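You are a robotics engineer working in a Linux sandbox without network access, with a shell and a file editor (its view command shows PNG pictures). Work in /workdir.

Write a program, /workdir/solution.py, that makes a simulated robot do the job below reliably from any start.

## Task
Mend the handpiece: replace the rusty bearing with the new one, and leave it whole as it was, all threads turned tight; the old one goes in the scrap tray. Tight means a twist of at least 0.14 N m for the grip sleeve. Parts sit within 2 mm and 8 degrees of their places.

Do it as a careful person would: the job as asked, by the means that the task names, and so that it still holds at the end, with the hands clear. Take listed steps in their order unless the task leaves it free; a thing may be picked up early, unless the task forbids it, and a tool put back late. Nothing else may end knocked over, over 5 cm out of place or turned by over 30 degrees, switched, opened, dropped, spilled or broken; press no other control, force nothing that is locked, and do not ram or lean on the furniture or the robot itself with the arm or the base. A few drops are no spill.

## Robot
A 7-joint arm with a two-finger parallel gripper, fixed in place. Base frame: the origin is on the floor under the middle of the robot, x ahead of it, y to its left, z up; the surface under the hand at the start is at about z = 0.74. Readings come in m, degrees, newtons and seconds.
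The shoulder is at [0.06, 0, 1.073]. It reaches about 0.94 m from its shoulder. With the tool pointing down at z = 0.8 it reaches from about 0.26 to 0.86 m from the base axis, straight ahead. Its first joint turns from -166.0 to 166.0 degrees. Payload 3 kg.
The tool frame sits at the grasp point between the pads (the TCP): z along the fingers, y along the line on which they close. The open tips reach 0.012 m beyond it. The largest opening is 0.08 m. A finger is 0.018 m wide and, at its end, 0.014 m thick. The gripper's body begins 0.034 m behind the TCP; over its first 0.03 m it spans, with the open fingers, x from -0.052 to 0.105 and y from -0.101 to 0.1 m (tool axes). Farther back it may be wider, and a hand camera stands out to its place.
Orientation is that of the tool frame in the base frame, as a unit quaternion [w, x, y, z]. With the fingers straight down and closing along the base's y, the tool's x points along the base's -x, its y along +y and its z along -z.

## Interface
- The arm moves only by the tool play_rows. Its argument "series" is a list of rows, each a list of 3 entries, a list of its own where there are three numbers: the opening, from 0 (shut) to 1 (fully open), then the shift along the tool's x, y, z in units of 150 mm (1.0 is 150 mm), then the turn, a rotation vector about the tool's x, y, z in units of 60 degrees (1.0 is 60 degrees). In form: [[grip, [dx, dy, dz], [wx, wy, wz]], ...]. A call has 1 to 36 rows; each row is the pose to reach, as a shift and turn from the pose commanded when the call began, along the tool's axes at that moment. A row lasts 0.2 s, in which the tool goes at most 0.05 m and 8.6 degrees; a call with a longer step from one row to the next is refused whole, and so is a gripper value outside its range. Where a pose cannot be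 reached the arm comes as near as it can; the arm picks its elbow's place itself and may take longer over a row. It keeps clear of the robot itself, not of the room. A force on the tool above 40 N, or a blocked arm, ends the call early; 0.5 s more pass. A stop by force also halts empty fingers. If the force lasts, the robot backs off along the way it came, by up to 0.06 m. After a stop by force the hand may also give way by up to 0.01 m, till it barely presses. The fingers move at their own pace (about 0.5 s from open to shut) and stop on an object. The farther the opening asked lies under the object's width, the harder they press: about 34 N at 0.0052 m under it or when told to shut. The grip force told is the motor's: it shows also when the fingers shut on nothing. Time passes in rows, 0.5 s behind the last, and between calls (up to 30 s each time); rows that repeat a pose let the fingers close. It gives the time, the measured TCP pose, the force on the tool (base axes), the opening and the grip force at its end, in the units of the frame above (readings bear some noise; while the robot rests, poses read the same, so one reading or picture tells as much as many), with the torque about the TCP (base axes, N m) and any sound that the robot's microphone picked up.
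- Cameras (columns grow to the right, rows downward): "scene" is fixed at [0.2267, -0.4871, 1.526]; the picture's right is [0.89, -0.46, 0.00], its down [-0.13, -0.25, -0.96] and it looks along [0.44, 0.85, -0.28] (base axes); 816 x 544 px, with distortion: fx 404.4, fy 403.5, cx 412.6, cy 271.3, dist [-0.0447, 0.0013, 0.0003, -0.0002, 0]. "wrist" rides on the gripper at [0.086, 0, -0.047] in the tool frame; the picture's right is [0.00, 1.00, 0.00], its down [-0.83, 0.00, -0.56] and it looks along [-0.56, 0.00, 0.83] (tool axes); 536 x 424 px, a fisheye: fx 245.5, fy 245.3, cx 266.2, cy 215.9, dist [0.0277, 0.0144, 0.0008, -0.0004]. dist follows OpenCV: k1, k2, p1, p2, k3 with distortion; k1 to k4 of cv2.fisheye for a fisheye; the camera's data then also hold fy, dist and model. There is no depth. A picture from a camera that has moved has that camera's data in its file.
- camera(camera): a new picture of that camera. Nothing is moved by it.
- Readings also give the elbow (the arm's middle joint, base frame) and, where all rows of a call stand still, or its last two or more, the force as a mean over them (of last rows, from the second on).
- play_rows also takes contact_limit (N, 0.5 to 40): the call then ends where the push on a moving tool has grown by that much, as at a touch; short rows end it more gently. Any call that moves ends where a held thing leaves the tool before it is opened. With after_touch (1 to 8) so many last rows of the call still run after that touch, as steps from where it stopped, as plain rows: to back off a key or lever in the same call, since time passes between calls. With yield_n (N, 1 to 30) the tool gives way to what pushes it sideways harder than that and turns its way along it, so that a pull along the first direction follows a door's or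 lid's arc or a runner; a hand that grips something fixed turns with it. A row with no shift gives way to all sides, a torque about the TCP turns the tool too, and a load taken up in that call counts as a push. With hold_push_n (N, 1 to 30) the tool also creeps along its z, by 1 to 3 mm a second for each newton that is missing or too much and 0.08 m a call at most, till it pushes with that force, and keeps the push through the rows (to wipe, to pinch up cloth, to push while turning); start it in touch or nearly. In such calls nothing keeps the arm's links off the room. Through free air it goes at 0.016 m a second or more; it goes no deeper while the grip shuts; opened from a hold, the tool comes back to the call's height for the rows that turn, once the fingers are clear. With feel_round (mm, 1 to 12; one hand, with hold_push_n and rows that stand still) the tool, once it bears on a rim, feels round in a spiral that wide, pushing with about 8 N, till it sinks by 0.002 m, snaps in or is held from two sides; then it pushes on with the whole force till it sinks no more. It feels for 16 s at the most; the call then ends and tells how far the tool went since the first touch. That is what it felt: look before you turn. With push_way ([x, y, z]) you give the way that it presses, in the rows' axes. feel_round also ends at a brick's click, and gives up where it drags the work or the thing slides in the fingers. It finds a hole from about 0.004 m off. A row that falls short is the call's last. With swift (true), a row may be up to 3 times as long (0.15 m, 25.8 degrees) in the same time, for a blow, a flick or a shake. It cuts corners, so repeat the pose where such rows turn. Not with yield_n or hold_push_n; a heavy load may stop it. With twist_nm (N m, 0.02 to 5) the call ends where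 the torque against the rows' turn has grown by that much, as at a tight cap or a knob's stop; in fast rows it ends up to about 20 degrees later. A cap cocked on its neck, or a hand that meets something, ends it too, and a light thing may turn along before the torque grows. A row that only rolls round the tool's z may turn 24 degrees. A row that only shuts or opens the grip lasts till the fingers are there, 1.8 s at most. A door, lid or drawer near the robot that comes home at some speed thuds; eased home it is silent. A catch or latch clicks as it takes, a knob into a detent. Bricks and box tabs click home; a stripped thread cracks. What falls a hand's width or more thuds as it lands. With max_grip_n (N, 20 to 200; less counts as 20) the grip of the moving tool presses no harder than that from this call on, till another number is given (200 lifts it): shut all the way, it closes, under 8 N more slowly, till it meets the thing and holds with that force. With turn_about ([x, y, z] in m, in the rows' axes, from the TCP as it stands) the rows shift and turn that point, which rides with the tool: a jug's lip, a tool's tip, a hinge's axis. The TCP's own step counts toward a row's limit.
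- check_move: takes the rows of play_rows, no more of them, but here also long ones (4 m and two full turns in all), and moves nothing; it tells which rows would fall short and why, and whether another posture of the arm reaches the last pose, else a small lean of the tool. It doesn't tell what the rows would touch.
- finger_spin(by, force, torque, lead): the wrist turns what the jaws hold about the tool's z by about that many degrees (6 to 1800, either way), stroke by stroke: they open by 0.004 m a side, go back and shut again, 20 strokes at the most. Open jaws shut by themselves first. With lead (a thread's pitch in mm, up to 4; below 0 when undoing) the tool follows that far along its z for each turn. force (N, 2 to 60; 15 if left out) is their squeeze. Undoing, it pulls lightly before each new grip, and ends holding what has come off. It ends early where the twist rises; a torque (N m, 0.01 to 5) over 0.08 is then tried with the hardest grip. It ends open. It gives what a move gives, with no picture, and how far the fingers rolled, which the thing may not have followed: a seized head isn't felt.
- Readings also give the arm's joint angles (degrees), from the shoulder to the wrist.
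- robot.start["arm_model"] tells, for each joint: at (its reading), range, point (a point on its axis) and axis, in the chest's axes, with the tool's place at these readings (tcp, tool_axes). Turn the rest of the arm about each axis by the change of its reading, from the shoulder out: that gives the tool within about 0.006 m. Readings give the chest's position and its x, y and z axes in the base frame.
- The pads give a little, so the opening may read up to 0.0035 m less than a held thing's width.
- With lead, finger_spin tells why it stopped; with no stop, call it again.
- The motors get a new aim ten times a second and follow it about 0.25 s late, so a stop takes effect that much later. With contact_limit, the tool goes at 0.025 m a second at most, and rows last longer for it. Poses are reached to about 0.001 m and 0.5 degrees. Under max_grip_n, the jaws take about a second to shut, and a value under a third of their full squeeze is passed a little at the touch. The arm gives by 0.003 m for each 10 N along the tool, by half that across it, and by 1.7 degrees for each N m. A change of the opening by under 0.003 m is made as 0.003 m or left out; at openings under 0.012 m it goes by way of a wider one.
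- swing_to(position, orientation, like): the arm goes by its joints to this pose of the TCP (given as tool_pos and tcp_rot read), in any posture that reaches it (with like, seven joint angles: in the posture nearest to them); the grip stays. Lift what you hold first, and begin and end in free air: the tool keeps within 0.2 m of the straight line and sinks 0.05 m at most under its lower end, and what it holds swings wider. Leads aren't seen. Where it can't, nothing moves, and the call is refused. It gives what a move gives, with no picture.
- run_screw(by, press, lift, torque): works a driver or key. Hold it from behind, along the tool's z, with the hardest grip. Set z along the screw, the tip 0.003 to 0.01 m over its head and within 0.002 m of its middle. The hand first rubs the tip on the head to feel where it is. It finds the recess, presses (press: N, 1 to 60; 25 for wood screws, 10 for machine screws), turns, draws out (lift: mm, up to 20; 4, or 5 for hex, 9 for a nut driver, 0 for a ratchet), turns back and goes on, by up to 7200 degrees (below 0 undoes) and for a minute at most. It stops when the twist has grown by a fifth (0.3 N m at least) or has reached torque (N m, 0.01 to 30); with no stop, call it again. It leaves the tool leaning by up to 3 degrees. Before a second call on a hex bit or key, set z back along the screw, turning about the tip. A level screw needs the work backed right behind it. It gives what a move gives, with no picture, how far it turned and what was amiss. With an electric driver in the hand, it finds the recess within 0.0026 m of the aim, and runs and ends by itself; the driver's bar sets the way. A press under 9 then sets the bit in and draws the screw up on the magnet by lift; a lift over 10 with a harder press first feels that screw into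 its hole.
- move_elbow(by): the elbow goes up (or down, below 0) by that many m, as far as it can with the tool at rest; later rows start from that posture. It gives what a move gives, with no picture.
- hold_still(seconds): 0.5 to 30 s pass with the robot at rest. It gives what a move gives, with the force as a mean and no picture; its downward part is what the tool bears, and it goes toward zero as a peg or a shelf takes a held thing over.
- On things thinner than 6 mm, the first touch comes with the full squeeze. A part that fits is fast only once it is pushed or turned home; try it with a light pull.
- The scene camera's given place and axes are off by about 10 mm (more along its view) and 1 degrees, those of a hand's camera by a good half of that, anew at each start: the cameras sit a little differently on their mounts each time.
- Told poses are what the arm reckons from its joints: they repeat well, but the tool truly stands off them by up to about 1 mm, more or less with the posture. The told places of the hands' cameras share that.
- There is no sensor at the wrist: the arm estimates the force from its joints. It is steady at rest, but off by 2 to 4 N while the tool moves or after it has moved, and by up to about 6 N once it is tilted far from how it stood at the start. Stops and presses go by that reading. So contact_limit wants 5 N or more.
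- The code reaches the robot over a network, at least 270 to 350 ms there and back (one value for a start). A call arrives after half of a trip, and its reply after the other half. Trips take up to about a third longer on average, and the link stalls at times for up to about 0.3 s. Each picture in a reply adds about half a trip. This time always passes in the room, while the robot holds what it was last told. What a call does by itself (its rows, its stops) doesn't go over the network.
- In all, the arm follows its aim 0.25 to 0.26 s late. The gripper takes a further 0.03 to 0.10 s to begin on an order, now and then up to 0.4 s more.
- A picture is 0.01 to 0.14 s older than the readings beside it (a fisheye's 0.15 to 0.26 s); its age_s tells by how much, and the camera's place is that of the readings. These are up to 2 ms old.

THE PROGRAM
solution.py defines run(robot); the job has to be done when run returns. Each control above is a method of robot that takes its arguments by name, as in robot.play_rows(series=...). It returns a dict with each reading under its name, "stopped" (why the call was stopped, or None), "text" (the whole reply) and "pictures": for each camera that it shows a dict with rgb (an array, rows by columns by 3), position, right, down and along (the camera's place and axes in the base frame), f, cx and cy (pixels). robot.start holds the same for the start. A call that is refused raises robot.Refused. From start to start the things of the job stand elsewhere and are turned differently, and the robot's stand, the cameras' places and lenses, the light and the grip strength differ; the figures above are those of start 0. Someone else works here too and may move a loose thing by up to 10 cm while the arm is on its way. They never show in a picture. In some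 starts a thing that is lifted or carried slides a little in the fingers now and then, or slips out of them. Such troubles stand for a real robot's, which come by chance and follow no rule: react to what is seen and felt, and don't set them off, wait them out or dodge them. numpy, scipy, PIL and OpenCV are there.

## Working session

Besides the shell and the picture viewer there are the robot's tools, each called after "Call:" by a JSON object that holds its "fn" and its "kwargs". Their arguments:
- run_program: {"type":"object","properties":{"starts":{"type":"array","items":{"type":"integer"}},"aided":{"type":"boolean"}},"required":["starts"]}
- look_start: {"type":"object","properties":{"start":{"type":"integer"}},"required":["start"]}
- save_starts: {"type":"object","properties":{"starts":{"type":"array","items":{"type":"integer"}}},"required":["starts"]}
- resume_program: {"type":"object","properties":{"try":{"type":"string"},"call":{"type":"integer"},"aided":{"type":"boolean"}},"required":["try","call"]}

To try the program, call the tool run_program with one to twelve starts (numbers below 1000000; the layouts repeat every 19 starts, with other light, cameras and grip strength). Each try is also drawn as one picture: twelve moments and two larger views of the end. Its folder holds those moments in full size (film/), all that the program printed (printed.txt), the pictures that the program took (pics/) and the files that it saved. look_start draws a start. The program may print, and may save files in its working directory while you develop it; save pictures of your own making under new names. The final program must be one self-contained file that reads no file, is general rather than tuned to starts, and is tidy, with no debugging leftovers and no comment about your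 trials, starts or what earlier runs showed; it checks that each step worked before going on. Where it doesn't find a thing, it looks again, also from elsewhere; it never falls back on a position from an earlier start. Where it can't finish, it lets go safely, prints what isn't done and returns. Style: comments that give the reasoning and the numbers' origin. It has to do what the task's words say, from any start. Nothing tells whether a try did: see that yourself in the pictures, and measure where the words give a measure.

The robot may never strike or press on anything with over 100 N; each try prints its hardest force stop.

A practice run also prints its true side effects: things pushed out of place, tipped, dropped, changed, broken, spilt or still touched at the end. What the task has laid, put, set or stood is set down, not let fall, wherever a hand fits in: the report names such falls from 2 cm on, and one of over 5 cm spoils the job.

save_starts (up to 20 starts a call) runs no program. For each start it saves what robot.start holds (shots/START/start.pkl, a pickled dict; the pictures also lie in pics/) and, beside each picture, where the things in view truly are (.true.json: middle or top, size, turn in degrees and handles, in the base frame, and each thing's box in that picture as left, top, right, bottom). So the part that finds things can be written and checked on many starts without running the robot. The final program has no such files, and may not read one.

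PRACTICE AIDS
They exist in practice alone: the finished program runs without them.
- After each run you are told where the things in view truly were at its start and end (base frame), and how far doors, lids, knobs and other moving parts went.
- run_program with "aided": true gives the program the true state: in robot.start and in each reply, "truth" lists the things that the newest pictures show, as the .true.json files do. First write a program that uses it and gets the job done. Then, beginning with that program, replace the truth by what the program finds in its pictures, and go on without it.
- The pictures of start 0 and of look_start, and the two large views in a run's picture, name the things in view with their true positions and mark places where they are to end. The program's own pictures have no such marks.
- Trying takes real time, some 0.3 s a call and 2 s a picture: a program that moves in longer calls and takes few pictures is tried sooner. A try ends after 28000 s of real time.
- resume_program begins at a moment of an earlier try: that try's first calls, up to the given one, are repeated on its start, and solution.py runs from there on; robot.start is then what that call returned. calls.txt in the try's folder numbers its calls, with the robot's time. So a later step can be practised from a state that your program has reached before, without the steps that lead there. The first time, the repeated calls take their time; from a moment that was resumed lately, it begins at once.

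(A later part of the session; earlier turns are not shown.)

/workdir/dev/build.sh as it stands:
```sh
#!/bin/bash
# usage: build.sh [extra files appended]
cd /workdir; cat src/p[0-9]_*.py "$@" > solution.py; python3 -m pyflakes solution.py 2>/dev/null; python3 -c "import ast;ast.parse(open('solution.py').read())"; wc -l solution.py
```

```bash
cd /workdir; cat src/p2_vision.py
```

```text
# ------------------------------------------------------------------------------------------ seeing

# Light and colour cast vary, so all colours are taken relative to the bench's green, (1, 1, 1).
# Then a white plate is about (1.4, 1.3, 1.7), the stand (0.4, 0.6, 1.1), the tray (1.3, 0.2, 0.4),
# the polisher (0.15, 0.7, 0.5) and rust (0.6, 0.3, 0.2). Ratios hold in the hand's shadow, too.
COLOURS = {
    "bench": lambda r, g, b: (abs(r - g) < 0.12 * g) & (abs(b - g) < 0.12 * g),
    "white": lambda r, g, b: ((b > 1.12 * g) & (abs(r - g) < 0.2 * g) & (g > 0.7)
                              | (r > 1.25) & (g > 1.2) & (b > 1.35)),       # overexposed
    "blue": lambda r, g, b: (b > 1.8 * r) & (b > 1.4 * g) & (b > 0.25),
    "red": lambda r, g, b: (r > 2.6 * g) & (b > 1.1 * g) & (r > 0.3),
    "green": lambda r, g, b: (g > 1.9 * r) & (g > 1.05 * b) & (g > 0.12),
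    "rust": lambda r, g, b: (r > 1.3 * g) & (b < 1.0 * g) & (r > 0.15),
    "steel": lambda r, g, b: (b > 1.1 * g) & (r > 0.8 * g) & (r < 1.25 * g),
}
# Mixes of the channels in which a thing of that colour is brighter than what lies around it.
SHADES = {"white": (0.25, 0.25, 0.5), "dark": (-0.25, -0.25, -0.5), "green": (-1, 1, 0),
          "blue": (-1, 0, 1), "red": (1, -1, 0)}


def sample(image, pixels):
    flat = np.asarray(pixels, np.float32).reshape(-1, pixels.shape[-2], 2)
    values = cv2.remap(image, flat, None, cv2.INTER_LINEAR, borderMode=cv2.BORDER_REPLICATE)
    return values.reshape(pixels.shape[:-1] + image.shape[2:])


def contrast(a, b, gain):
    """How unlike two colours are, from 0 to 1. Hue counts most, as shadows only dim."""
    ratio = np.log((a + 0.05) / (b + 0.05))
    light = ratio.mean(axis=-1, keepdims=True)
    return np.tanh(gain * (abs(light[..., 0]) / 0.8 + abs(ratio - light).sum(axis=-1) / 0.5))


def bench_colour(rgb):
    """Under any colour cast the bench is the greenest large surface; it fills a third or more of
    a picture, and its greenness is about 0.13 above that of grey things."""
    pixels = cv2.blur(rgb, (5, 5))[::4, ::4].reshape(-1, 3) + 1
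    pixels = pixels[pixels[:, 1] > 30]
    greenness = np.log(pixels) @ [-0.5, 1, -0.5]
    return np.median(pixels[abs(greenness - np.percentile(greenness, 85)) < 0.05], axis=0)


class View:
    """A picture of the wrist camera. The mount is the camera's shift and turn (in radians) from
    the place that the robot tells, in the camera's axes."""

    def __init__(self, reply, reading, mount):
        picture = reply["pictures"]["wrist"]
        told_axes = np.transpose([picture["right"], picture["down"], picture["along"]])
        self.told = np.array(picture["position"]), Rotation.from_matrix(told_axes).as_matrix()
        self.focal = np.array([picture["f"], picture["fy"]])
        self.centre = np.array([picture["cx"], picture["cy"]])
        self.lens = [*picture["dist"][::-1], 1]
        self.tcp = np.array(reading["tool_pos"])
        self.tool = quaternion_axes(reading["tcp_rot"])
        self.yaw, self.opening = bearing_of(self.tool[:, 1]) - 90, reading["width"]
        self.earlier = None     # a view from the same place, to compare with
        self.remount(mount)
        rgb = np.asarray(picture["rgb"], np.float32)
        self.rgb = rgb / bench_colour(rgb)
        self.smooth = cv2.GaussianBlur(self.rgb, (0, 0), 0.8)

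    def remount(self, mount):
        position, axes = self.told
        self.eye = position + axes @ mount[:3]
        self.axes = axes @ Rotation.from_rotvec(mount[3:6]).as_matrix()

    def project(self, points):
        q = (points - self.eye) @ self.axes
        radius = np.hypot(q[..., 0], q[..., 1]) + 1e-12
        angle = np.arctan2(radius, q[..., 2])
        bent = angle * np.polyval(self.lens, angle ** 2)
        return q[..., :2] * (bent / radius)[..., None] * self.focal + self.centre

    def sees(self, points):
        """Which points lie in the picture's lit circle and not behind the fingers or the palm."""
        pixels = self.project(points)
        size = np.array(self.rgb.shape[1::-1])
        seen = np.all((pixels > 4) & (pixels < size - 5), axis=-1)
        seen &= np.linalg.norm(pixels - self.centre, axis=-1) < 1.1 * self.focal[0]
        eye, way = (self.eye - self.tcp) @ self.tool, (points - self.eye) @ self.tool + 1e-9
        seen &= way[..., 2] > -0.2 * way[..., 0]
        for box in hand_boxes(self.opening)[:4]:
            ends = (box - eye) / way[..., None, :]
            enters, leaves = ends.min(-2).max(-1), ends.max(-2).min(-1)
            seen &= (enters > leaves) | (enters > 1)
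        return seen

    def shade(self, name, smooth=False):
        rgb = self.smooth if smooth else self.rgb
        mix = rgb @ np.array(SHADES[name], np.float32)
        # The tray's walls and floor are lit very differently; only their redness is the same.
        return mix / (rgb[..., 0] + 0.3) if name == "red" else mix

    def colours(self, points):
        return sample(self.smooth, self.project(points))

    def shows(self, colour, points):
        """Which of the points have that colour."""
        return COLOURS[colour](*np.moveaxis(self.colours(points), -1, 0))

    def novelty(self, points):
        """How much the points differ from the earlier view, or else from bare bench."""
        colours = self.colours(points)
        before = self.earlier.colours(points) if self.earlier else np.clip(colours[..., 1:2], 0.6, 1.2)
        return contrast(colours, before, 2) ** 2

    def dark_spot(self, point, radius, rim):
        """By what share a level disc is darker than a circle around it."""
        light = self.shade("white")
        inner = sample(light, self.project(point + circle(radius / 2, 0))).mean()
        return 1 - inner / np.percentile(sample(light, self.project(point + circle(rim, 0))), 25)


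def circle(radius, z, count=36):
    return radius * heading(np.arange(count) * 360 / count) + z * UP


def bench_grid(centre, reach, z, pitch):
    steps = np.arange(-reach, reach + pitch / 2, pitch)
    x, y = np.meshgrid(centre[0] + steps, centre[1] + steps)
    return np.stack([x, y, np.full_like(x, z)], axis=-1)


# The outline of a thing's top, in its own axes. If its side has the top's colour, the edge that
# faces the camera is seen at the foot instead. Round things have no half size and no yaw. The
# tolerance, in pixels, is wider for rounded or slanted walls.
Outline = namedtuple("Outline", "shade points normals foot half tolerance")
# Pixels of a view at which points of an outline were found; usable are all that could be seen.
Edges = namedtuple("Edges", "view points pixels normals usable found")


def box_outline(shade, half, z, corner, foot=None, tolerance=1):
    points, normals = [], []
    for axis, sign in ((0, 1), (0, -1), (1, 1), (1, -1)):
        normal, along, length = sign * np.eye(3)[axis], np.eye(3)[1 - axis], half[1 - axis]
        for t in np.linspace(corner - length, length - corner, int(length / 0.002)):
            points.append(half[axis] * normal + t * along + z * UP)
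            normals.append(normal)
    return Outline(shade, np.array(points), np.array(normals), foot, half, tolerance)


def round_outline(shade, radius, z, foot=None):
    return Outline(shade, circle(radius, z), circle(1, 0), foot, None, 1)


def head_outline(top):
    return round_outline("green", HEAD_RADIUS, top, foot=top - HEAD_HEIGHT)


STAND = box_outline("blue", (0.036, 0.048), BENCH + 0.007, corner=0.010, tolerance=1.5)
LOOSE = {"board": box_outline("white", (0.055, 0.028), PLATE_TOP, corner=0.004),
         "holder": box_outline("white", (0.048, 0.028), PLATE_TOP, corner=0.004),
         "tray": box_outline("red", (0.0545, 0.039), TRAY_RIM, corner=0.010, foot=TRAY_FLOOR,
                             tolerance=2.5)}


def silhouette(view, outline, pose):
    """The outline as this view has it: its points, their pixels and the normals in the picture."""
    points, normals = outline.points.copy(), turned(outline.normals, pose[2])
    if outline.foot is not None:
        points[np.sum(normals * (view.eye - placed(points, pose)), axis=1) > 0, 2] = outline.foot
    world = placed(points, pose)
    pixels = view.project(world)
    along = view.project(world + 1e-4 * np.cross(UP, normals)) - pixels
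    across = along[:, ::-1] * [-1, 1] / np.linalg.norm(along, axis=1, keepdims=True)
    outward = np.sum(across * (view.project(world + 1e-4 * normals) - pixels), axis=1)
    return points, pixels, across * np.sign(outward)[:, None]


def find_edges(view, outline, pose, slack=0):
    """Find an outline's edges to a fraction of a pixel. It may lie up to slack pixels off."""
    points, pixels, normals = silhouette(view, outline, pose)
    usable = view.sees(placed(points, pose))
    if slack:
        smooth = view.shade(outline.shade, smooth=True)
        shifts = np.mgrid[-slack:slack + 1, -slack:slack + 1].reshape(2, -1).T[:, None]
        fall = (sample(smooth, pixels + shifts - 1.5 * normals)
                - sample(smooth, pixels + shifts + 1.5 * normals))
        # Clipped, so that many fair edges count for more than a few glaring ones.
        pixels = pixels + shifts[np.argmax((np.clip(fall, -0.1, 0.2) + 0.05 * fall) @ usable)]
    # The steepest fall of the shade within 2.5 px, by a Gaussian's derivative of 1 px.
    image, offsets = view.shade(outline.shade), np.arange(-22, 23) / 4
    line = pixels[:, None] + offsets[:, None] * normals[:, None]
    along = (normals[:, ::-1] * [-1, 1])[:, None]
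    profile = sum(sample(image, line + side * along) for side in (-1, 0, 1)) / 3
    x = np.arange(-12, 13) / 4
    kernel = x * np.exp(-x * x / 2)
    fall = -cv2.filter2D(profile, -1, kernel[None] / kernel[13:].sum())[:, 12:-12]
    peak = np.clip(fall.argmax(axis=1), 1, fall.shape[1] - 2)
    before, top, after = (fall[np.arange(len(peak)), peak + k] for k in (-1, 0, 1))
    found = usable & (top >= before) & (top >= after) & (top > 0.06)
    offset = offsets[12 + peak] + (before - after) / np.minimum(before - 2 * top + after, -1e-9) / 8
    return Edges(view, points, pixels + np.where(found, offset, 0)[:, None] * normals, normals,
                 usable, found)


def misfit(edges, pose):
    """How far, in pixels, the outline at a pose lies outside the edges that were found."""
    off = edges.view.project(placed(edges.points, pose)) - edges.pixels
    return np.sum(off * edges.normals, axis=1) * edges.found


def support(edges, outline, pose):
    """The share of the outline that is borne out. Ends and sides count apart, as the sides alone
    also fit a thing that was pushed along them."""
    good = edges.found & (abs(misfit(edges, pose)) < outline.tolerance)
    ends = abs(outline.normals[:, 0]) > 0.7
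    return min(good[part].sum() / max(edges.usable[part].sum(), part.sum() / 2)
               for part in (ends, ~ends))


def locate(view, outline, pose, slack=3):
    """Fit an outline near a pose; gives the better pose and its support."""
    pose, free = np.array(pose, float), 3 if outline.half else 2
    for play in (slack, 0, 0):
        edges = find_edges(view, outline, pose, play)
        if edges.found.sum() < 10:
            return pose, 0.0
        pose[:free] = least_squares(lambda x: misfit(edges, [*x, pose[2]]), pose[:free],
                                    loss="soft_l1" if play else "cauchy", f_scale=0.4 * outline.tolerance,
                                    x_scale=[0.001, 0.001, 1][:free]).x
    return pose, support(edges, outline, pose)


def search(view, outline, centre, reach):
    """Rough poses, best first, at which a rectangle of the outline's colour and size stands out."""
    pitch = 0.0025
    grid = bench_grid(centre, reach + 0.06, outline.points[0, 2], pitch)
    seen = view.sees(grid)
    inside = seen & view.shows(outline.shade, grid)
    inside &= np.linalg.norm(grid[..., :2] - SHOULDER[:2], axis=-1) < 0.92    # in the arm's reach
    # The card shows pictures of the stand, but only the real one has the bench around it.
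    outside = seen & ~view.shows("bench", grid) if outline is STAND else inside

    def share(mask, kernel):
        total, count = (cv2.filter2D(np.float32(m), -1, np.float32(kernel / kernel.sum()),
                                     borderType=cv2.BORDER_CONSTANT) for m in (mask, seen))
        return total / np.maximum(count, 0.6)

    yaws, scores = np.arange(0, 180, 5), []
    for yaw in yaws:
        local = turned(bench_grid((0, 0), 0.08, 0, pitch), -yaw)
        out = np.max(abs(local[..., :2]) - outline.half, axis=-1)
        scores.append(share(inside, out < 0) - share(outside, (out > 0.002) & (out < 0.012)))
    best, poses = np.max(scores, axis=0), []
    while best.max() > 0.3 and len(poses) < 5:
        row, column = np.unravel_index(best.argmax(), best.shape)
        point = grid[row, column]
        poses.append(at(point, yaws[np.argmax([score[row, column] for score in scores])]))
        best[np.linalg.norm(grid - point, axis=-1) < 0.045] = 0
    return poses


def identify(view, name, centre, reach):
    """The pose of a loose thing that is in full view somewhere in reach of a point, or None."""
    outline, fits = LOOSE[name], []
    # Board and holder differ only by 14 mm in length. So each must fit better than the other does,
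    # be that centred on it or flush with either end.
    rival = {"board": "holder", "holder": "board"}.get(name)
    for rough in search(view, outline, centre, reach):
        pose, share = locate(view, outline, rough, slack=5)
        if share > 0.6 and view.sees(placed(outline.points, pose)).mean() > 0.85:
            if rival:
                share -= max(locate(view, LOOSE[rival], pose + shift * heading(pose[2]), 0)[1]
                             for shift in (-0.007, 0, 0.007))
            fits.append((share, *pose))
    return np.array(max(fits)[1:]) if fits and max(fits)[0] > 0.1 else None


def adjust(sightings, mount, poses, loss):
    """Fit the camera's mount and the things' poses together to edges from several views.
    A sighting is (name, outline, edges)."""
    names, views = list(poses), {edges.view for _, _, edges in sightings}
    start = np.concatenate([mount, *poses.values()])
    # The task gives the mount to about 6 mm and 0.6 degrees. A round thing keeps its yaw.
    has_yaw = {name for name, outline, _ in sightings if outline.half}
    doubt = np.concatenate([[0.006] * 3, [0.01] * 3,
                            *([0.05, 0.05, 20 if name in has_yaw else 1e-3] for name in names)])

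    def residuals(x):
        for view in views:
            view.remount(x[:6])
        pose = dict(zip(names, x[6:].reshape(-1, 3)))
        prior = (x - np.r_[np.zeros(6), start[6:]]) / doubt
        return np.concatenate([misfit(edges, pose[name]) for name, _, edges in sightings] + [prior])

    x = least_squares(residuals, start, loss=loss, f_scale=0.4, x_scale=doubt).x
    residuals(x)
    return x[:6], dict(zip(names, x[6:].reshape(-1, 3)))


def find_card(view, stand):
    """The pose of the middle of the instruction card's lower edge (yaw: into the card), or None.
    That edge is the long line behind the stand at which the bench turns into white."""
    pitch = 0.005
    local = np.stack(np.broadcast_arrays(np.arange(0.04, 0.5, pitch)[:, None],
                                         np.arange(-0.45, 0.45, pitch), BENCH), axis=-1)
    best, pose = 25, None
    for yaw in stand[2] + np.arange(-30, 31, 2):
        grid = placed(local, at(stand, yaw))
        white, bench = view.shows("white", grid) & view.sees(grid), view.shows("bench", grid)
        edge = ~white[:-20] & white[2:-18] & ~bench[12:-8] & ~bench[20:]
        counts = cv2.boxFilter(np.float32(edge), -1, (round(CARD_WIDTH / pitch), 1),
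                               normalize=False, borderType=cv2.BORDER_CONSTANT)
        if counts.max() > best:
            best, row = counts.max(), counts.max(axis=1).argmax()
            pose = at(grid[row + 1, counts[row] == best].mean(axis=0), yaw)
    return pose


def head_sag(view, top):
    """How far the top of the polisher's head is below a point."""
    outline, drops = head_outline(top[2]), np.arange(-0.016, 0.016, 0.0002)
    front = abs(outline.normals @ view.tool[:, 1]) < 0.6      # the rest may be behind the pads
    image = view.shade("green", smooth=True)
    points, _, normals = silhouette(view, outline, at(top, 0))
    pixels = view.project(points + at(top, 0) - drops[:, None, None] * UP)
    fall = sample(image, pixels - normals) - sample(image, pixels + normals)
    return drops[fall[:, front].mean(axis=1).argmax()]


def sleeve_sag(view, foot):
    """How far the sleeve's lower end is below a point, by the edges that its two rims make."""
    facing = heading(bearing_of(view.eye - foot) + np.arange(-40, 41, 10))
    rims = foot + np.vstack([0.0125 * facing, SLEEVE_LENGTH * UP - 0.0075 * facing])
    drops = np.arange(-0.005, 0.018, 0.0002)
    above, below = (view.colours(rims - (drops + half)[:, None, None] * UP) for half in (-0.0008, 0.0008))
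    return drops[np.sqrt(abs(above - below).sum(axis=-1)).mean(axis=1).argmax()]


def shank_tip(view, head):
    """How far the tip of the held polisher lies off the plumb line under the middle of its head."""
    side = view.tool[:, 1]
    ahead, offsets = np.cross(side, UP), np.arange(-0.004, 0.0041, 0.0002)[:, None]

    def rod(tips, first, last):
        """How much the 3 mm shank differs from both its flanks over a stretch of its length."""
        points = head + np.linspace(first, last, 8)[:, None] * (tips - head)[:, None]
        left, right, *inner = (sample(view.rgb, view.project(points + off * side))
                               for off in (-0.0024, 0.0024, -0.001, 0, 0.001))
        return np.mean([np.minimum(abs(c - left).sum(-1), abs(c - right).sum(-1)) for c in inner], (0, 2))

    plumb = head - (POLISHER_LENGTH - HEAD_HEIGHT / 2) * UP
    tip = plumb + offsets[rod(plumb + offsets * side, 0.55, 0.9).argmax()] * side
    # Seen aslant from above, a tip that swings ahead makes the shank look shorter. Its rounded
    # end alone does so by 0.9 mm.
    tips = tip + offsets * ahead
    tip = tips[(rod(tips, 0.93, 1.0) - rod(tips, 1.04, 1.11)).argmax()] - 0.0009 * ahead
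    return tip - plumb


def collar_gap(view, axis):
    """The height of the dark gap between the collar and the sleeve's lower rim."""
    heights = COLLAR_TOP + np.arange(-0.006, 0.016, 0.00025)
    facing = heading(bearing_of(view.eye - axis) + np.arange(-30, 31, 5))
    points = at(axis, 0) + 0.013 * facing + heights[:, None, None] * UP
    light = sample(view.shade("white"), view.project(points)).mean(axis=1)
    return 0.00025 * np.sum(light < 0.55 * np.percentile(light, 70))


def contour(part):
    """Where a part's contour runs, as rows of height, radius and angle round its axis. The sides
    are at 90 and 270 degrees from the point of a rim that is seen farthest along the axis."""
    rows = []
    for piece in part.shape:
        heights, radii = np.transpose(piece)
        for height in np.linspace(heights[0], heights[-1], int(np.ptp(heights) / 0.004) + 2):
            rows += [(height, np.interp(height, heights, radii), angle) for angle in (90, 270)]
        for end, middle in ((0, 180), (-1, 0)):
            angles = middle + np.linspace(-70, 70, int(radii[end] / 0.0016))
            rows += [(*piece[end], angle) for angle in angles]
    return np.array(rows)


def likeness(views, part, poses, floor, gap):
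    """How well poses (waist and axis) of a loose part explain the views, judged by the colours a
    gap inside and outside its contour. A resting attitude on the floor is the most likely."""
    centre, axis = poses[:, None, :3], unit(poses[:, None, 3:])
    height, radius, angle = contour(part).T[..., None]
    sin, cos = np.sin(np.radians(angle)), np.cos(np.radians(angle))
    spine, score = centre + (height - waist(part)) * axis, 0
    for view in views:
        sight = unit(view.eye - centre)
        side, facing = unit(np.cross(sight, axis)), np.sum(sight * axis, axis=-1, keepdims=True)
        points = spine + radius * (sin * side + cos * np.cross(side, axis) * np.where(facing < 0, -1, 1))
        normal = unit((abs(facing) + 0.1) * sin * side + cos * np.cross(side, sight))
        inner, outer = points - np.minimum(gap, radius) * normal, points + gap * normal
        inside = view.colours(inner)
        step = contrast(inside, view.colours(outer), 1.5)
        edge = view.novelty(inner) * (step + 1 - view.novelty(outer)) / 2
        if part is POLISHER:
            # The faint shank shows as a line that differs from both its flanks.
            line = np.minimum(*(contrast(inside, view.colours(p), 3) for p in (outer, 2 * spine - outer)))
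            green = view.shows("green", inner)
            edge = np.where(radius[:, 0] < 0.002, line * ~green, edge * green)
        score += edge.mean(axis=1) / len(views)
    lowest = np.min(spine[..., 2] - radius[:, 0] * np.hypot(axis[..., 0], axis[..., 1]), axis=1)
    odd = abs(np.degrees(np.arccos(axis[..., 2])) - part.tilts).min(axis=1)
    return score - 20 * abs(np.minimum(lowest - floor, 0.002)) - 0.003 * np.minimum(odd, 25)


def fit_part(views, part, near):
    """The (likeness, waist, axis) of a part that lies near a point of a level floor. Of random
    poses, the best are kept and scattered ever more narrowly."""
    views = [view for view in views if view.sees(near + circle(0.02, 0.01)).all()] or views
    random, count = np.random.default_rng(0), 6000
    tilts = np.radians(random.choice(part.tilts, (count, 1)))
    axes = np.sin(tilts) * heading(random.uniform(0, 360, count)) + np.cos(tilts) * UP
    poses = np.hstack([near + random.uniform([-0.5, -0.5, 0], [0.5, 0.5, 1], (count, 3)) * part.width, axes])
    for spread in (1, 1, 0.7, 0.7, 0.5, 0.3, 0.2, 0.1, 0.05, 0):
        scores = likeness(views, part, poses, near[2], 0.001 + 0.002 * spread)
        best = poses[np.argsort(-scores)[:40]]
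        scatter = random.normal(0, [0.002] * 3 + [0.1] * 3, (800, 6))
        poses = np.vstack([best, np.repeat(best, 20, axis=0) + spread * scatter])
    return scores.max(), best[0, :3], unit(best[0, 3:])


def new_spots(views, part, centre, reach):
    """Places where something of a part's colour and size has turned up, the plainest first."""
    pitch = 0.002
    grid = bench_grid(centre, reach, BENCH + 0.012, pitch)
    seen = [view.sees(grid) for view in views]
    votes = sum(s * view.shows(part.colour, grid) * view.novelty(grid) for s, view in zip(seen, views))
    share = np.float32(votes / np.maximum(sum(seen), 3))
    size = part.width / 3 / pitch
    score = cv2.GaussianBlur(share, (0, 0), size) - cv2.GaussianBlur(share, (0, 0), 2 * size)
    spots, least = [], max(score.max() / 3, 0.03)
    while score.max() > least and len(spots) < 8:
        spots.append(grid[np.unravel_index(score.argmax(), score.shape)])
        score[np.linalg.norm(grid - spots[-1], axis=-1) < 0.025] = 0
    return spots
```

```bash
cd /workdir; dev/build.sh; awk 'length>110' solution.py | wc -l; grep -n "open(\|pickle\|truth\|debug" solution.py; cp solution.py dev/sol_048.py
```

```text
1569 solution.py
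0
```

Call:
{"fn": "run_program", "kwargs": {"starts": [8,11,12,14,16,24,25,27,28,29,30,31]}}

```text
start 8: the program ran to its end; ended at 413 s after 147 calls; force stops 0; side effects: none; picture: runs/048_start8/film.png
truly, at the start (base frame, m): new bearing middle [0.537, 0.455, 0.765], turned -53.0 degrees; grip sleeve middle [0.43, 0.571, 0.853], turned -45.0 degrees; rubber polisher middle [0.43, 0.571, 0.892], turned -45.0 degrees; scrap tray top [0.597, 0.523, 0.744], turned -45.0 degrees
truly, at the end (base frame, m): grip sleeve middle [0.43, 0.571, 0.853], turned 118.0 degrees; rubber polisher middle [0.43, 0.571, 0.892], turned -45.0 degrees; rusty bearing middle [0.597, 0.523, 0.747], turned -45.0 degrees; scrap tray top [0.597, 0.523, 0.744], turned -45.0 degrees; parts board middle [0.317, 0.684, 0.754], turned -45.0 degrees; scrap tray middle [0.597, 0.523, 0.751], turned -45.0 degrees; bearing holder middle [0.551, 0.435, 0.753], turned -53.0 degrees; leaflet middle [0.626, 0.804, 0.873], turned -59.0 degrees
The handpiece is mended.

start 11: the program ran to its end; ended at 420 s after 147 calls; force stops 0; side effects: none; picture: runs/048_start11/film.png
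truly, at the start (base frame, m): new bearing middle [0.633, 0.531, 0.765], turned -8.0 degrees; grip sleeve middle [0.465, 0.607, 0.853], turned -45.0 degrees; rubber polisher middle [0.465, 0.607, 0.892], turned -45.0 degrees; scrap tray top [0.38, 0.452, 0.744], turned -48.0 degrees
truly, at the end (base frame, m): grip sleeve middle [0.465, 0.607, 0.853], turned 139.0 degrees; rubber polisher middle [0.466, 0.607, 0.892], turned -45.0 degrees; rusty bearing middle [0.378, 0.453, 0.747], turned -45.0 degrees; scrap tray top [0.381, 0.452, 0.744], turned -48.0 degrees; parts board middle [0.352, 0.72, 0.754], turned -45.0 degrees; scrap tray middle [0.381, 0.452, 0.751], turned -48.0 degrees; bearing holder middle [0.655, 0.529, 0.753], turned -9.0 degrees; leaflet middle [0.711, 0.767, 0.873], turned -40.0 degrees
The handpiece is mended.

start 12: the program ran to its end; ended at 402 s after 148 calls; force stops 0; side effects: none; picture: runs/048_start12/film.png
truly, at the start (base frame, m): grip sleeve middle [0.43, 0.571, 0.853], turned -45.0 degrees; rubber polisher middle [0.43, 0.571, 0.892], turned -45.0 degrees; scrap tray top [0.65, 0.488, 0.744], turned -53.0 degrees
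truly, at the end (base frame, m): grip sleeve middle [0.43, 0.571, 0.854], turned 138.0 degrees; rubber polisher middle [0.43, 0.571, 0.892], turned -45.0 degrees; rusty bearing middle [0.649, 0.491, 0.747], turned -55.0 degrees; scrap tray top [0.65, 0.489, 0.744], turned -53.0 degrees; bearing holder middle [0.509, 0.464, 0.753], turned -67.0 degrees; parts board middle [0.317, 0.684, 0.754], turned -45.0 degrees; leaflet middle [0.612, 0.788, 0.873], turned -43.0 degrees; scrap tray middle [0.65, 0.489, 0.751], turned -53.0 degrees
The handpiece is mended.

start 14: the program ran to its end; ended at 409 s after 147 calls; force stops 0; side effects: none; picture: runs/048_start14/film.png
truly, at the start (base frame, m): new bearing middle [0.569, 0.406, 0.765], turned -68.0 degrees; grip sleeve middle [0.501, 0.501, 0.853], turned -45.0 degrees; rubber polisher middle [0.501, 0.501, 0.892], turned -45.0 degrees; scrap tray top [0.695, 0.426, 0.744], turned -45.0 degrees
truly, at the end (base frame, m): grip sleeve middle [0.501, 0.501, 0.853], turned 145.0 degrees; rubber polisher middle [0.501, 0.501, 0.892], turned -45.0 degrees; rusty bearing middle [0.695, 0.427, 0.747], turned -65.0 degrees; scrap tray top [0.696, 0.427, 0.744], turned -45.0 degrees; bearing holder middle [0.578, 0.384, 0.753], turned -68.0 degrees; parts board middle [0.387, 0.613, 0.754], turned -45.0 degrees; leaflet middle [0.717, 0.633, 0.873], turned -44.0 degrees; scrap tray middle [0.696, 0.427, 0.751], turned -45.0 degrees
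The handpiece is mended.

start 16: the program ran to its end; ended at 1044 s after 404 calls; force stops 0; side effects: none; picture: runs/048_start16/film.png
truly, at the start (base frame, m): new bearing middle [0.53, 0.475, 0.765], turned -38.0 degrees; grip sleeve middle [0.501, 0.571, 0.853], turned -45.0 degrees; rubber polisher middle [0.501, 0.571, 0.892], turned -45.0 degrees; scrap tray top [0.631, 0.532, 0.744], turned -55.0 degrees
truly, at the end (base frame, m): grip sleeve middle [0.501, 0.571, 0.853], turned -148.0 degrees; rubber polisher middle [0.501, 0.571, 0.892], turned 47.0 degrees; rusty bearing middle [0.631, 0.532, 0.747], turned -65.0 degrees; scrap tray top [0.631, 0.532, 0.744], turned -55.0 degrees; bearing holder middle [0.549, 0.46, 0.753], turned -38.0 degrees; scrap tray middle [0.631, 0.532, 0.751], turned -55.0 degrees; parts board middle [0.386, 0.685, 0.754], turned -45.0 degrees; leaflet middle [0.663, 0.802, 0.873], turned -42.0 degrees
grip sleeve: the grip sleeve slipped out of the fingers
grip sleeve: the grip sleeve slipped out of the fingers
grip sleeve: the grip sleeve slipped out of the fingers
polisher: it is not on the board
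polisher: the fingers did not close on the polisher
The handpiece is mended.

start 24: the program ran to its end; ended at 420 s after 147 calls; force stops 0; side effects: none; picture: runs/048_start24/film.png
truly, at the start (base frame, m): new bearing middle [0.513, 0.483, 0.765], turned -31.0 degrees; grip sleeve middle [0.359, 0.571, 0.853], turned -45.0 degrees; rubber polisher middle [0.359, 0.571, 0.892], turned -45.0 degrees; scrap tray top [0.381, 0.4, 0.744], turned -146.0 degrees
truly, at the end (base frame, m): grip sleeve middle [0.359, 0.571, 0.853], turned 137.0 degrees; rubber polisher middle [0.359, 0.571, 0.892], turned -45.0 degrees; rusty bearing middle [0.382, 0.4, 0.747], turned 35.0 degrees; scrap tray top [0.381, 0.4, 0.744], turned -146.0 degrees; leaflet middle [0.409, 0.786, 0.873], turned -48.0 degrees; parts board middle [0.246, 0.684, 0.754], turned -45.0 degrees; scrap tray middle [0.381, 0.4, 0.751], turned -146.0 degrees; bearing holder middle [0.534, 0.471, 0.753], turned -31.0 degrees
The handpiece is mended.

start 25: the program ran to its end; ended at 424 s after 147 calls; force stops 0; side effects: none; picture: runs/048_start25/film.png
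truly, at the start (base frame, m): new bearing middle [0.648, 0.501, 0.765], turned -44.0 degrees; grip sleeve middle [0.501, 0.571, 0.853], turned -45.0 degrees; rubber polisher middle [0.501, 0.571, 0.892], turned -45.0 degrees; scrap tray top [0.406, 0.474, 0.744], turned -129.0 degrees
truly, at the end (base frame, m): grip sleeve middle [0.501, 0.571, 0.853], turned 134.0 degrees; rubber polisher middle [0.501, 0.572, 0.892], turned -45.0 degrees; rusty bearing middle [0.406, 0.474, 0.747], turned -135.0 degrees; scrap tray top [0.406, 0.474, 0.744], turned -129.0 degrees; scrap tray middle [0.406, 0.474, 0.751], turned -129.0 degrees; parts board middle [0.388, 0.684, 0.754], turned -45.0 degrees; bearing holder middle [0.665, 0.485, 0.753], turned -44.0 degrees; leaflet middle [0.767, 0.755, 0.873], turned -57.0 degrees
The handpiece is mended.

start 27: the program ran to its end; ended at 410 s after 147 calls; force stops 0; side effects: none; picture: runs/048_start27/film.png
truly, at the start (base frame, m): new bearing middle [0.537, 0.455, 0.765], turned -53.0 degrees; grip sleeve middle [0.43, 0.571, 0.853], turned -45.0 degrees; rubber polisher middle [0.43, 0.571, 0.892], turned -45.0 degrees; scrap tray top [0.597, 0.523, 0.744], turned -45.0 degrees
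truly, at the end (base frame, m): grip sleeve middle [0.43, 0.571, 0.853], turned 138.0 degrees; rubber polisher middle [0.43, 0.571, 0.892], turned -45.0 degrees; rusty bearing middle [0.596, 0.521, 0.747], turned -45.0 degrees; scrap tray top [0.597, 0.523, 0.744], turned -45.0 degrees; parts board middle [0.316, 0.685, 0.754], turned -45.0 degrees; scrap tray middle [0.597, 0.523, 0.751], turned -45.0 degrees; bearing holder middle [0.551, 0.435, 0.753], turned -53.0 degrees; leaflet middle [0.626, 0.804, 0.873], turned -59.0 degrees
The handpiece is mended.

start 28: the program ran to its end; ended at 420 s after 147 calls; force stops 0; side effects: none; picture: runs/048_start28/film.png
truly, at the start (base frame, m): new bearing middle [0.559, 0.43, 0.765], turned -68.0 degrees; grip sleeve middle [0.465, 0.536, 0.853], turned -45.0 degrees; rubber polisher middle [0.465, 0.536, 0.892], turned -45.0 degrees; scrap tray top [0.66, 0.462, 0.744], turned -45.0 degrees
truly, at the end (base frame, m): grip sleeve middle [0.465, 0.536, 0.853], turned 141.0 degrees; rubber polisher middle [0.465, 0.536, 0.892], turned -45.0 degrees; rusty bearing middle [0.659, 0.463, 0.747], turned -45.0 degrees; scrap tray top [0.66, 0.462, 0.744], turned -45.0 degrees; parts board middle [0.352, 0.649, 0.754], turned -45.0 degrees; bearing holder middle [0.568, 0.408, 0.753], turned -68.0 degrees; scrap tray middle [0.66, 0.462, 0.751], turned -45.0 degrees; leaflet middle [0.647, 0.777, 0.873], turned -60.0 degrees
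The handpiece is mended.

start 29: the program ran to its end; ended at 420 s after 147 calls; force stops 0; side effects: none; picture: runs/048_start29/film.png
truly, at the start (base frame, m): new bearing middle [0.534, 0.521, 0.765], turned -39.0 degrees; grip sleeve middle [0.465, 0.607, 0.853], turned -45.0 degrees; rubber polisher middle [0.465, 0.607, 0.892], turned -45.0 degrees; scrap tray top [0.642, 0.556, 0.744], turned -40.0 degrees
truly, at the end (base frame, m): grip sleeve middle [0.465, 0.607, 0.853], turned 133.0 degrees; rubber polisher middle [0.465, 0.607, 0.892], turned -45.0 degrees; rusty bearing middle [0.639, 0.556, 0.747], turned -25.0 degrees; scrap tray top [0.642, 0.556, 0.744], turned -40.0 degrees; bearing holder middle [0.552, 0.506, 0.753], turned -39.0 degrees; parts board middle [0.352, 0.72, 0.754], turned -45.0 degrees; scrap tray middle [0.642, 0.556, 0.751], turned -40.0 degrees; leaflet middle [0.69, 0.793, 0.873], turned -33.0 degrees
The handpiece is mended.

start 30: the program ran to its end; ended at 424 s after 147 calls; force stops 0; side effects: none; picture: runs/048_start30/film.png
truly, at the start (base frame, m): grip sleeve middle [0.465, 0.607, 0.853], turned -45.0 degrees; rubber polisher middle [0.465, 0.607, 0.892], turned -45.0 degrees; scrap tray top [0.38, 0.452, 0.744], turned -48.0 degrees; scrap tray middle [0.38, 0.452, 0.751], turned -48.0 degrees
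truly, at the end (base frame, m): grip sleeve middle [0.465, 0.607, 0.853], turned 134.0 degrees; rubber polisher middle [0.465, 0.607, 0.892], turned -45.0 degrees; rusty bearing middle [0.38, 0.452, 0.747], turned -45.0 degrees; scrap tray top [0.38, 0.452, 0.744], turned -48.0 degrees; parts board middle [0.352, 0.72, 0.754], turned -45.0 degrees; scrap tray middle [0.38, 0.452, 0.751], turned -48.0 degrees; bearing holder middle [0.657, 0.528, 0.753], turned -8.0 degrees; leaflet middle [0.711, 0.767, 0.873], turned -40.0 degrees
The handpiece is mended.

start 31: the program ran to its end; ended at 415 s after 147 calls; force stops 0; side effects: none; picture: runs/048_start31/film.png
truly, at the start (base frame, m): new bearing middle [0.499, 0.486, 0.765], turned -67.0 degrees; grip sleeve middle [0.43, 0.571, 0.853], turned -45.0 degrees; rubber polisher middle [0.43, 0.571, 0.892], turned -45.0 degrees; scrap tray top [0.65, 0.488, 0.744], turned -53.0 degrees; bearing holder middle [0.509, 0.464, 0.753], turned -67.0 degrees
truly, at the end (base frame, m): grip sleeve middle [0.43, 0.571, 0.853], turned 131.0 degrees; rubber polisher middle [0.43, 0.571, 0.892], turned -45.0 degrees; rusty bearing middle [0.65, 0.489, 0.747], turned -55.0 degrees; scrap tray top [0.65, 0.489, 0.744], turned -53.0 degrees; bearing holder middle [0.509, 0.464, 0.753], turned -67.0 degrees; parts board middle [0.317, 0.684, 0.754], turned -45.0 degrees; leaflet middle [0.612, 0.788, 0.873], turned -43.0 degrees; scrap tray middle [0.65, 0.489, 0.751], turned -53.0 degrees
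The handpiece is mended.
```

View /workdir/runs/048_start16/film.png

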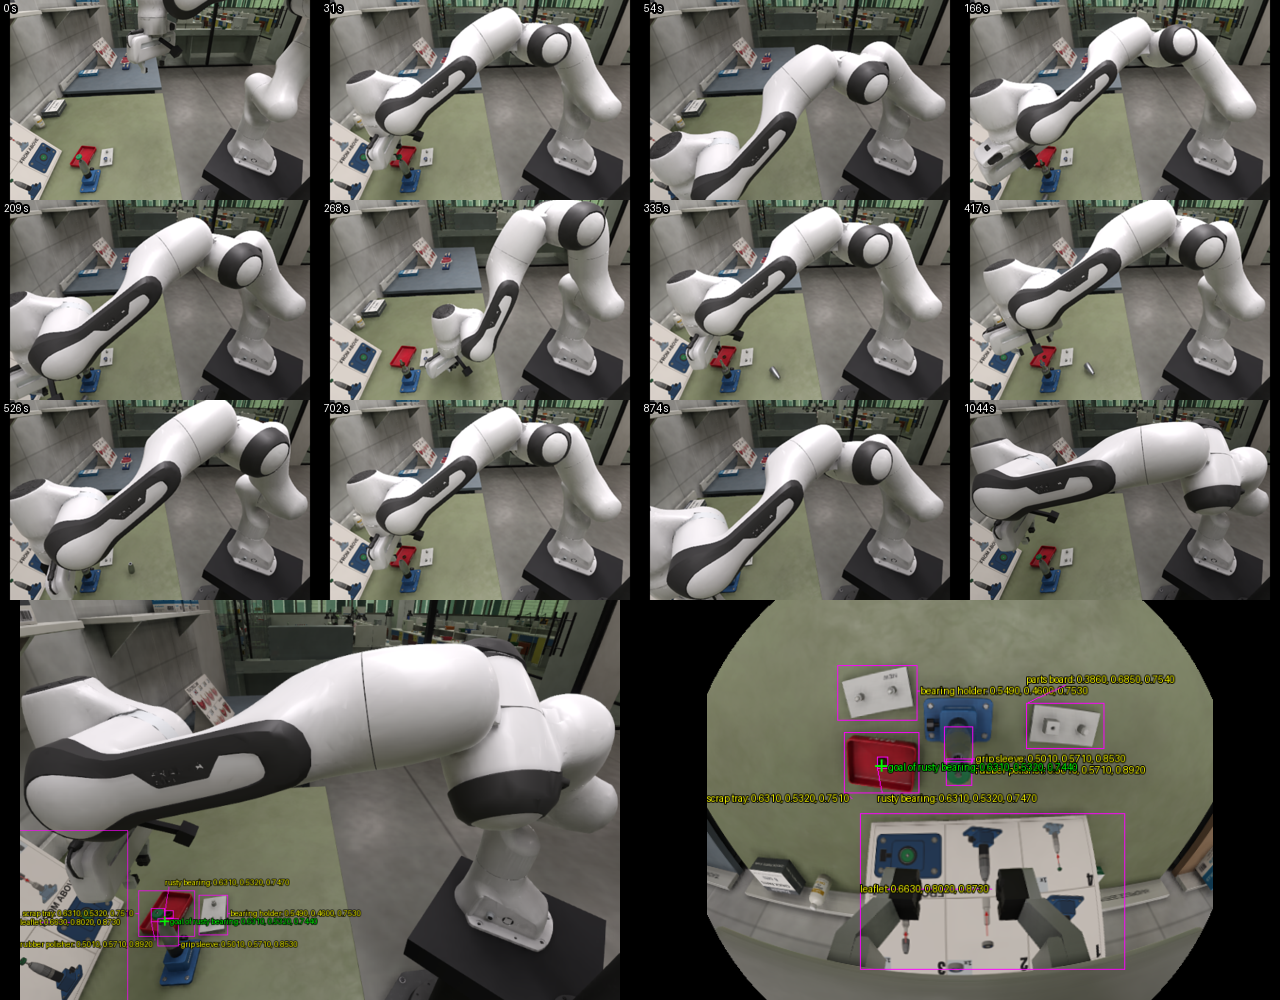

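```bash
cd /workdir; ls runs/048_start12 runs/048_start12/pics | head -60; diff <(awk '{print $4}' runs/048_start12/calls.txt) <(awk '{print $4}' runs/048_start14/calls.txt); sed -n 100,150p runs/048_start12/calls.txt | cut -c1-200; ls runs/048_start16/pics | wc -l
```

```text
runs/048_start12:
calls.txt
film
film.png
pics
printed.txt
solution.py

runs/048_start12/pics:
000_scene.json
000_scene.png
000_wrist.json
000_wrist.png
002_wrist.json
002_wrist.png
005_wrist.json
005_wrist.png
007_wrist.json
007_wrist.png
010_wrist.json
010_wrist.png
012_wrist.json
012_wrist.png
014_wrist.json
014_wrist.png
018_wrist.json
018_wrist.png
025_wrist.json
025_wrist.png
027_wrist.json
027_wrist.png
030_wrist.json
030_wrist.png
037_wrist.json
037_wrist.png
041_wrist.json
041_wrist.png
054_wrist.json
054_wrist.png
058_wrist.json
058_wrist.png
060_wrist.json
060_wrist.png
066_wrist.json
066_wrist.png
070_wrist.json
070_wrist.png
078_wrist.json
078_wrist.png
080_wrist.json
080_wrist.png
091_wrist.json
091_wrist.png
093_wrist.json
093_wrist.png
096_wrist.json
096_wrist.png
100_wrist.json
100_wrist.png
105_wrist.json
74d73
< play_rows
100 250.6 s play_rows
101 250.9 s camera
102 253.1 s play_rows
103 255.2 s play_rows
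104 257.6 s play_rows
105 257.9 s camera
106 259.4 s play_rows
107 263.9 s play_rows
108 265.3 s play_rows
109 267.1 s play_rows
110 268.3 s play_rows
111 268.6 s camera
112 270.1 s play_rows
113 271.7 s play_rows
114 273.9 s play_rows
115 334.2 s finger_spin
116 335.4 s play_rows
117 359.3 s finger_spin
118 359.6 s camera
119 360.9 s play_rows
120 362.3 s play_rows
121 363.9 s play_rows
122 365.1 s play_rows
123 368.0 s play_rows
124 370.4 s play_rows
125 370.6 s camera
126 372.6 s play_rows
127 372.9 s camera
128 375.9 s play_rows
129 377.2 s play_rows
130 379.0 s play_rows
131 379.3 s camera
132 381.4 s play_rows
133 383.4 s play_rows
134 383.7 s camera
135 386.1 s play_rows
136 386.4 s camera
137 388.0 s play_rows
138 389.9 s play_rows
139 391.7 s play_rows
140 392.9 s play_rows
141 394.1 s play_rows
142 395.6 s play_rows
143 396.8 s play_rows
144 397.1 s camera
145 398.5 s play_rows
146 398.8 s camera
147 400.1 s play_rows
148 401.7 s play_rows
204
```

```bash
cd /workdir; python3 - <<'EOF'
import cv2,glob,numpy as np
fs=sorted(glob.glob('runs/048_start16/pics/*_wrist.png'))
print(len(fs))
sel=fs[8:56]
ims=[]
for f in sel:
    im=cv2.resize(cv2.imread(f),None,fx=0.42,fy=0.42,interpolation=cv2.INTER_AREA); cv2.putText(im,f.split('/')[-1][:3],(3,14),0,0.5,(0,255,255),1); ims.append(im)
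cv2.imwrite('/tmp/m.png',np.vstack([np.hstack(ims[i:i+8]) for i in range(0,48,8)]))
ims=[]
for s in (12,14,16,8):
    fs=sorted(glob.glob(f'runs/048_start{s}/pics/*_wrist.png'))
    for f in (fs[7],fs[-1]):
        im=cv2.resize(cv2.imread(f)[60:300,206:326],None,fx=2,fy=2,interpolation=cv2.INTER_CUBIC); cv2.putText(im,f'{s}:'+f.split('/')[-1][:3],(3,14),0,0.5,(0,255,255),1); ims.append(im)
cv2.imwrite('/tmp/m2.png',np.hstack(ims))
EOF
```

```text
101
```

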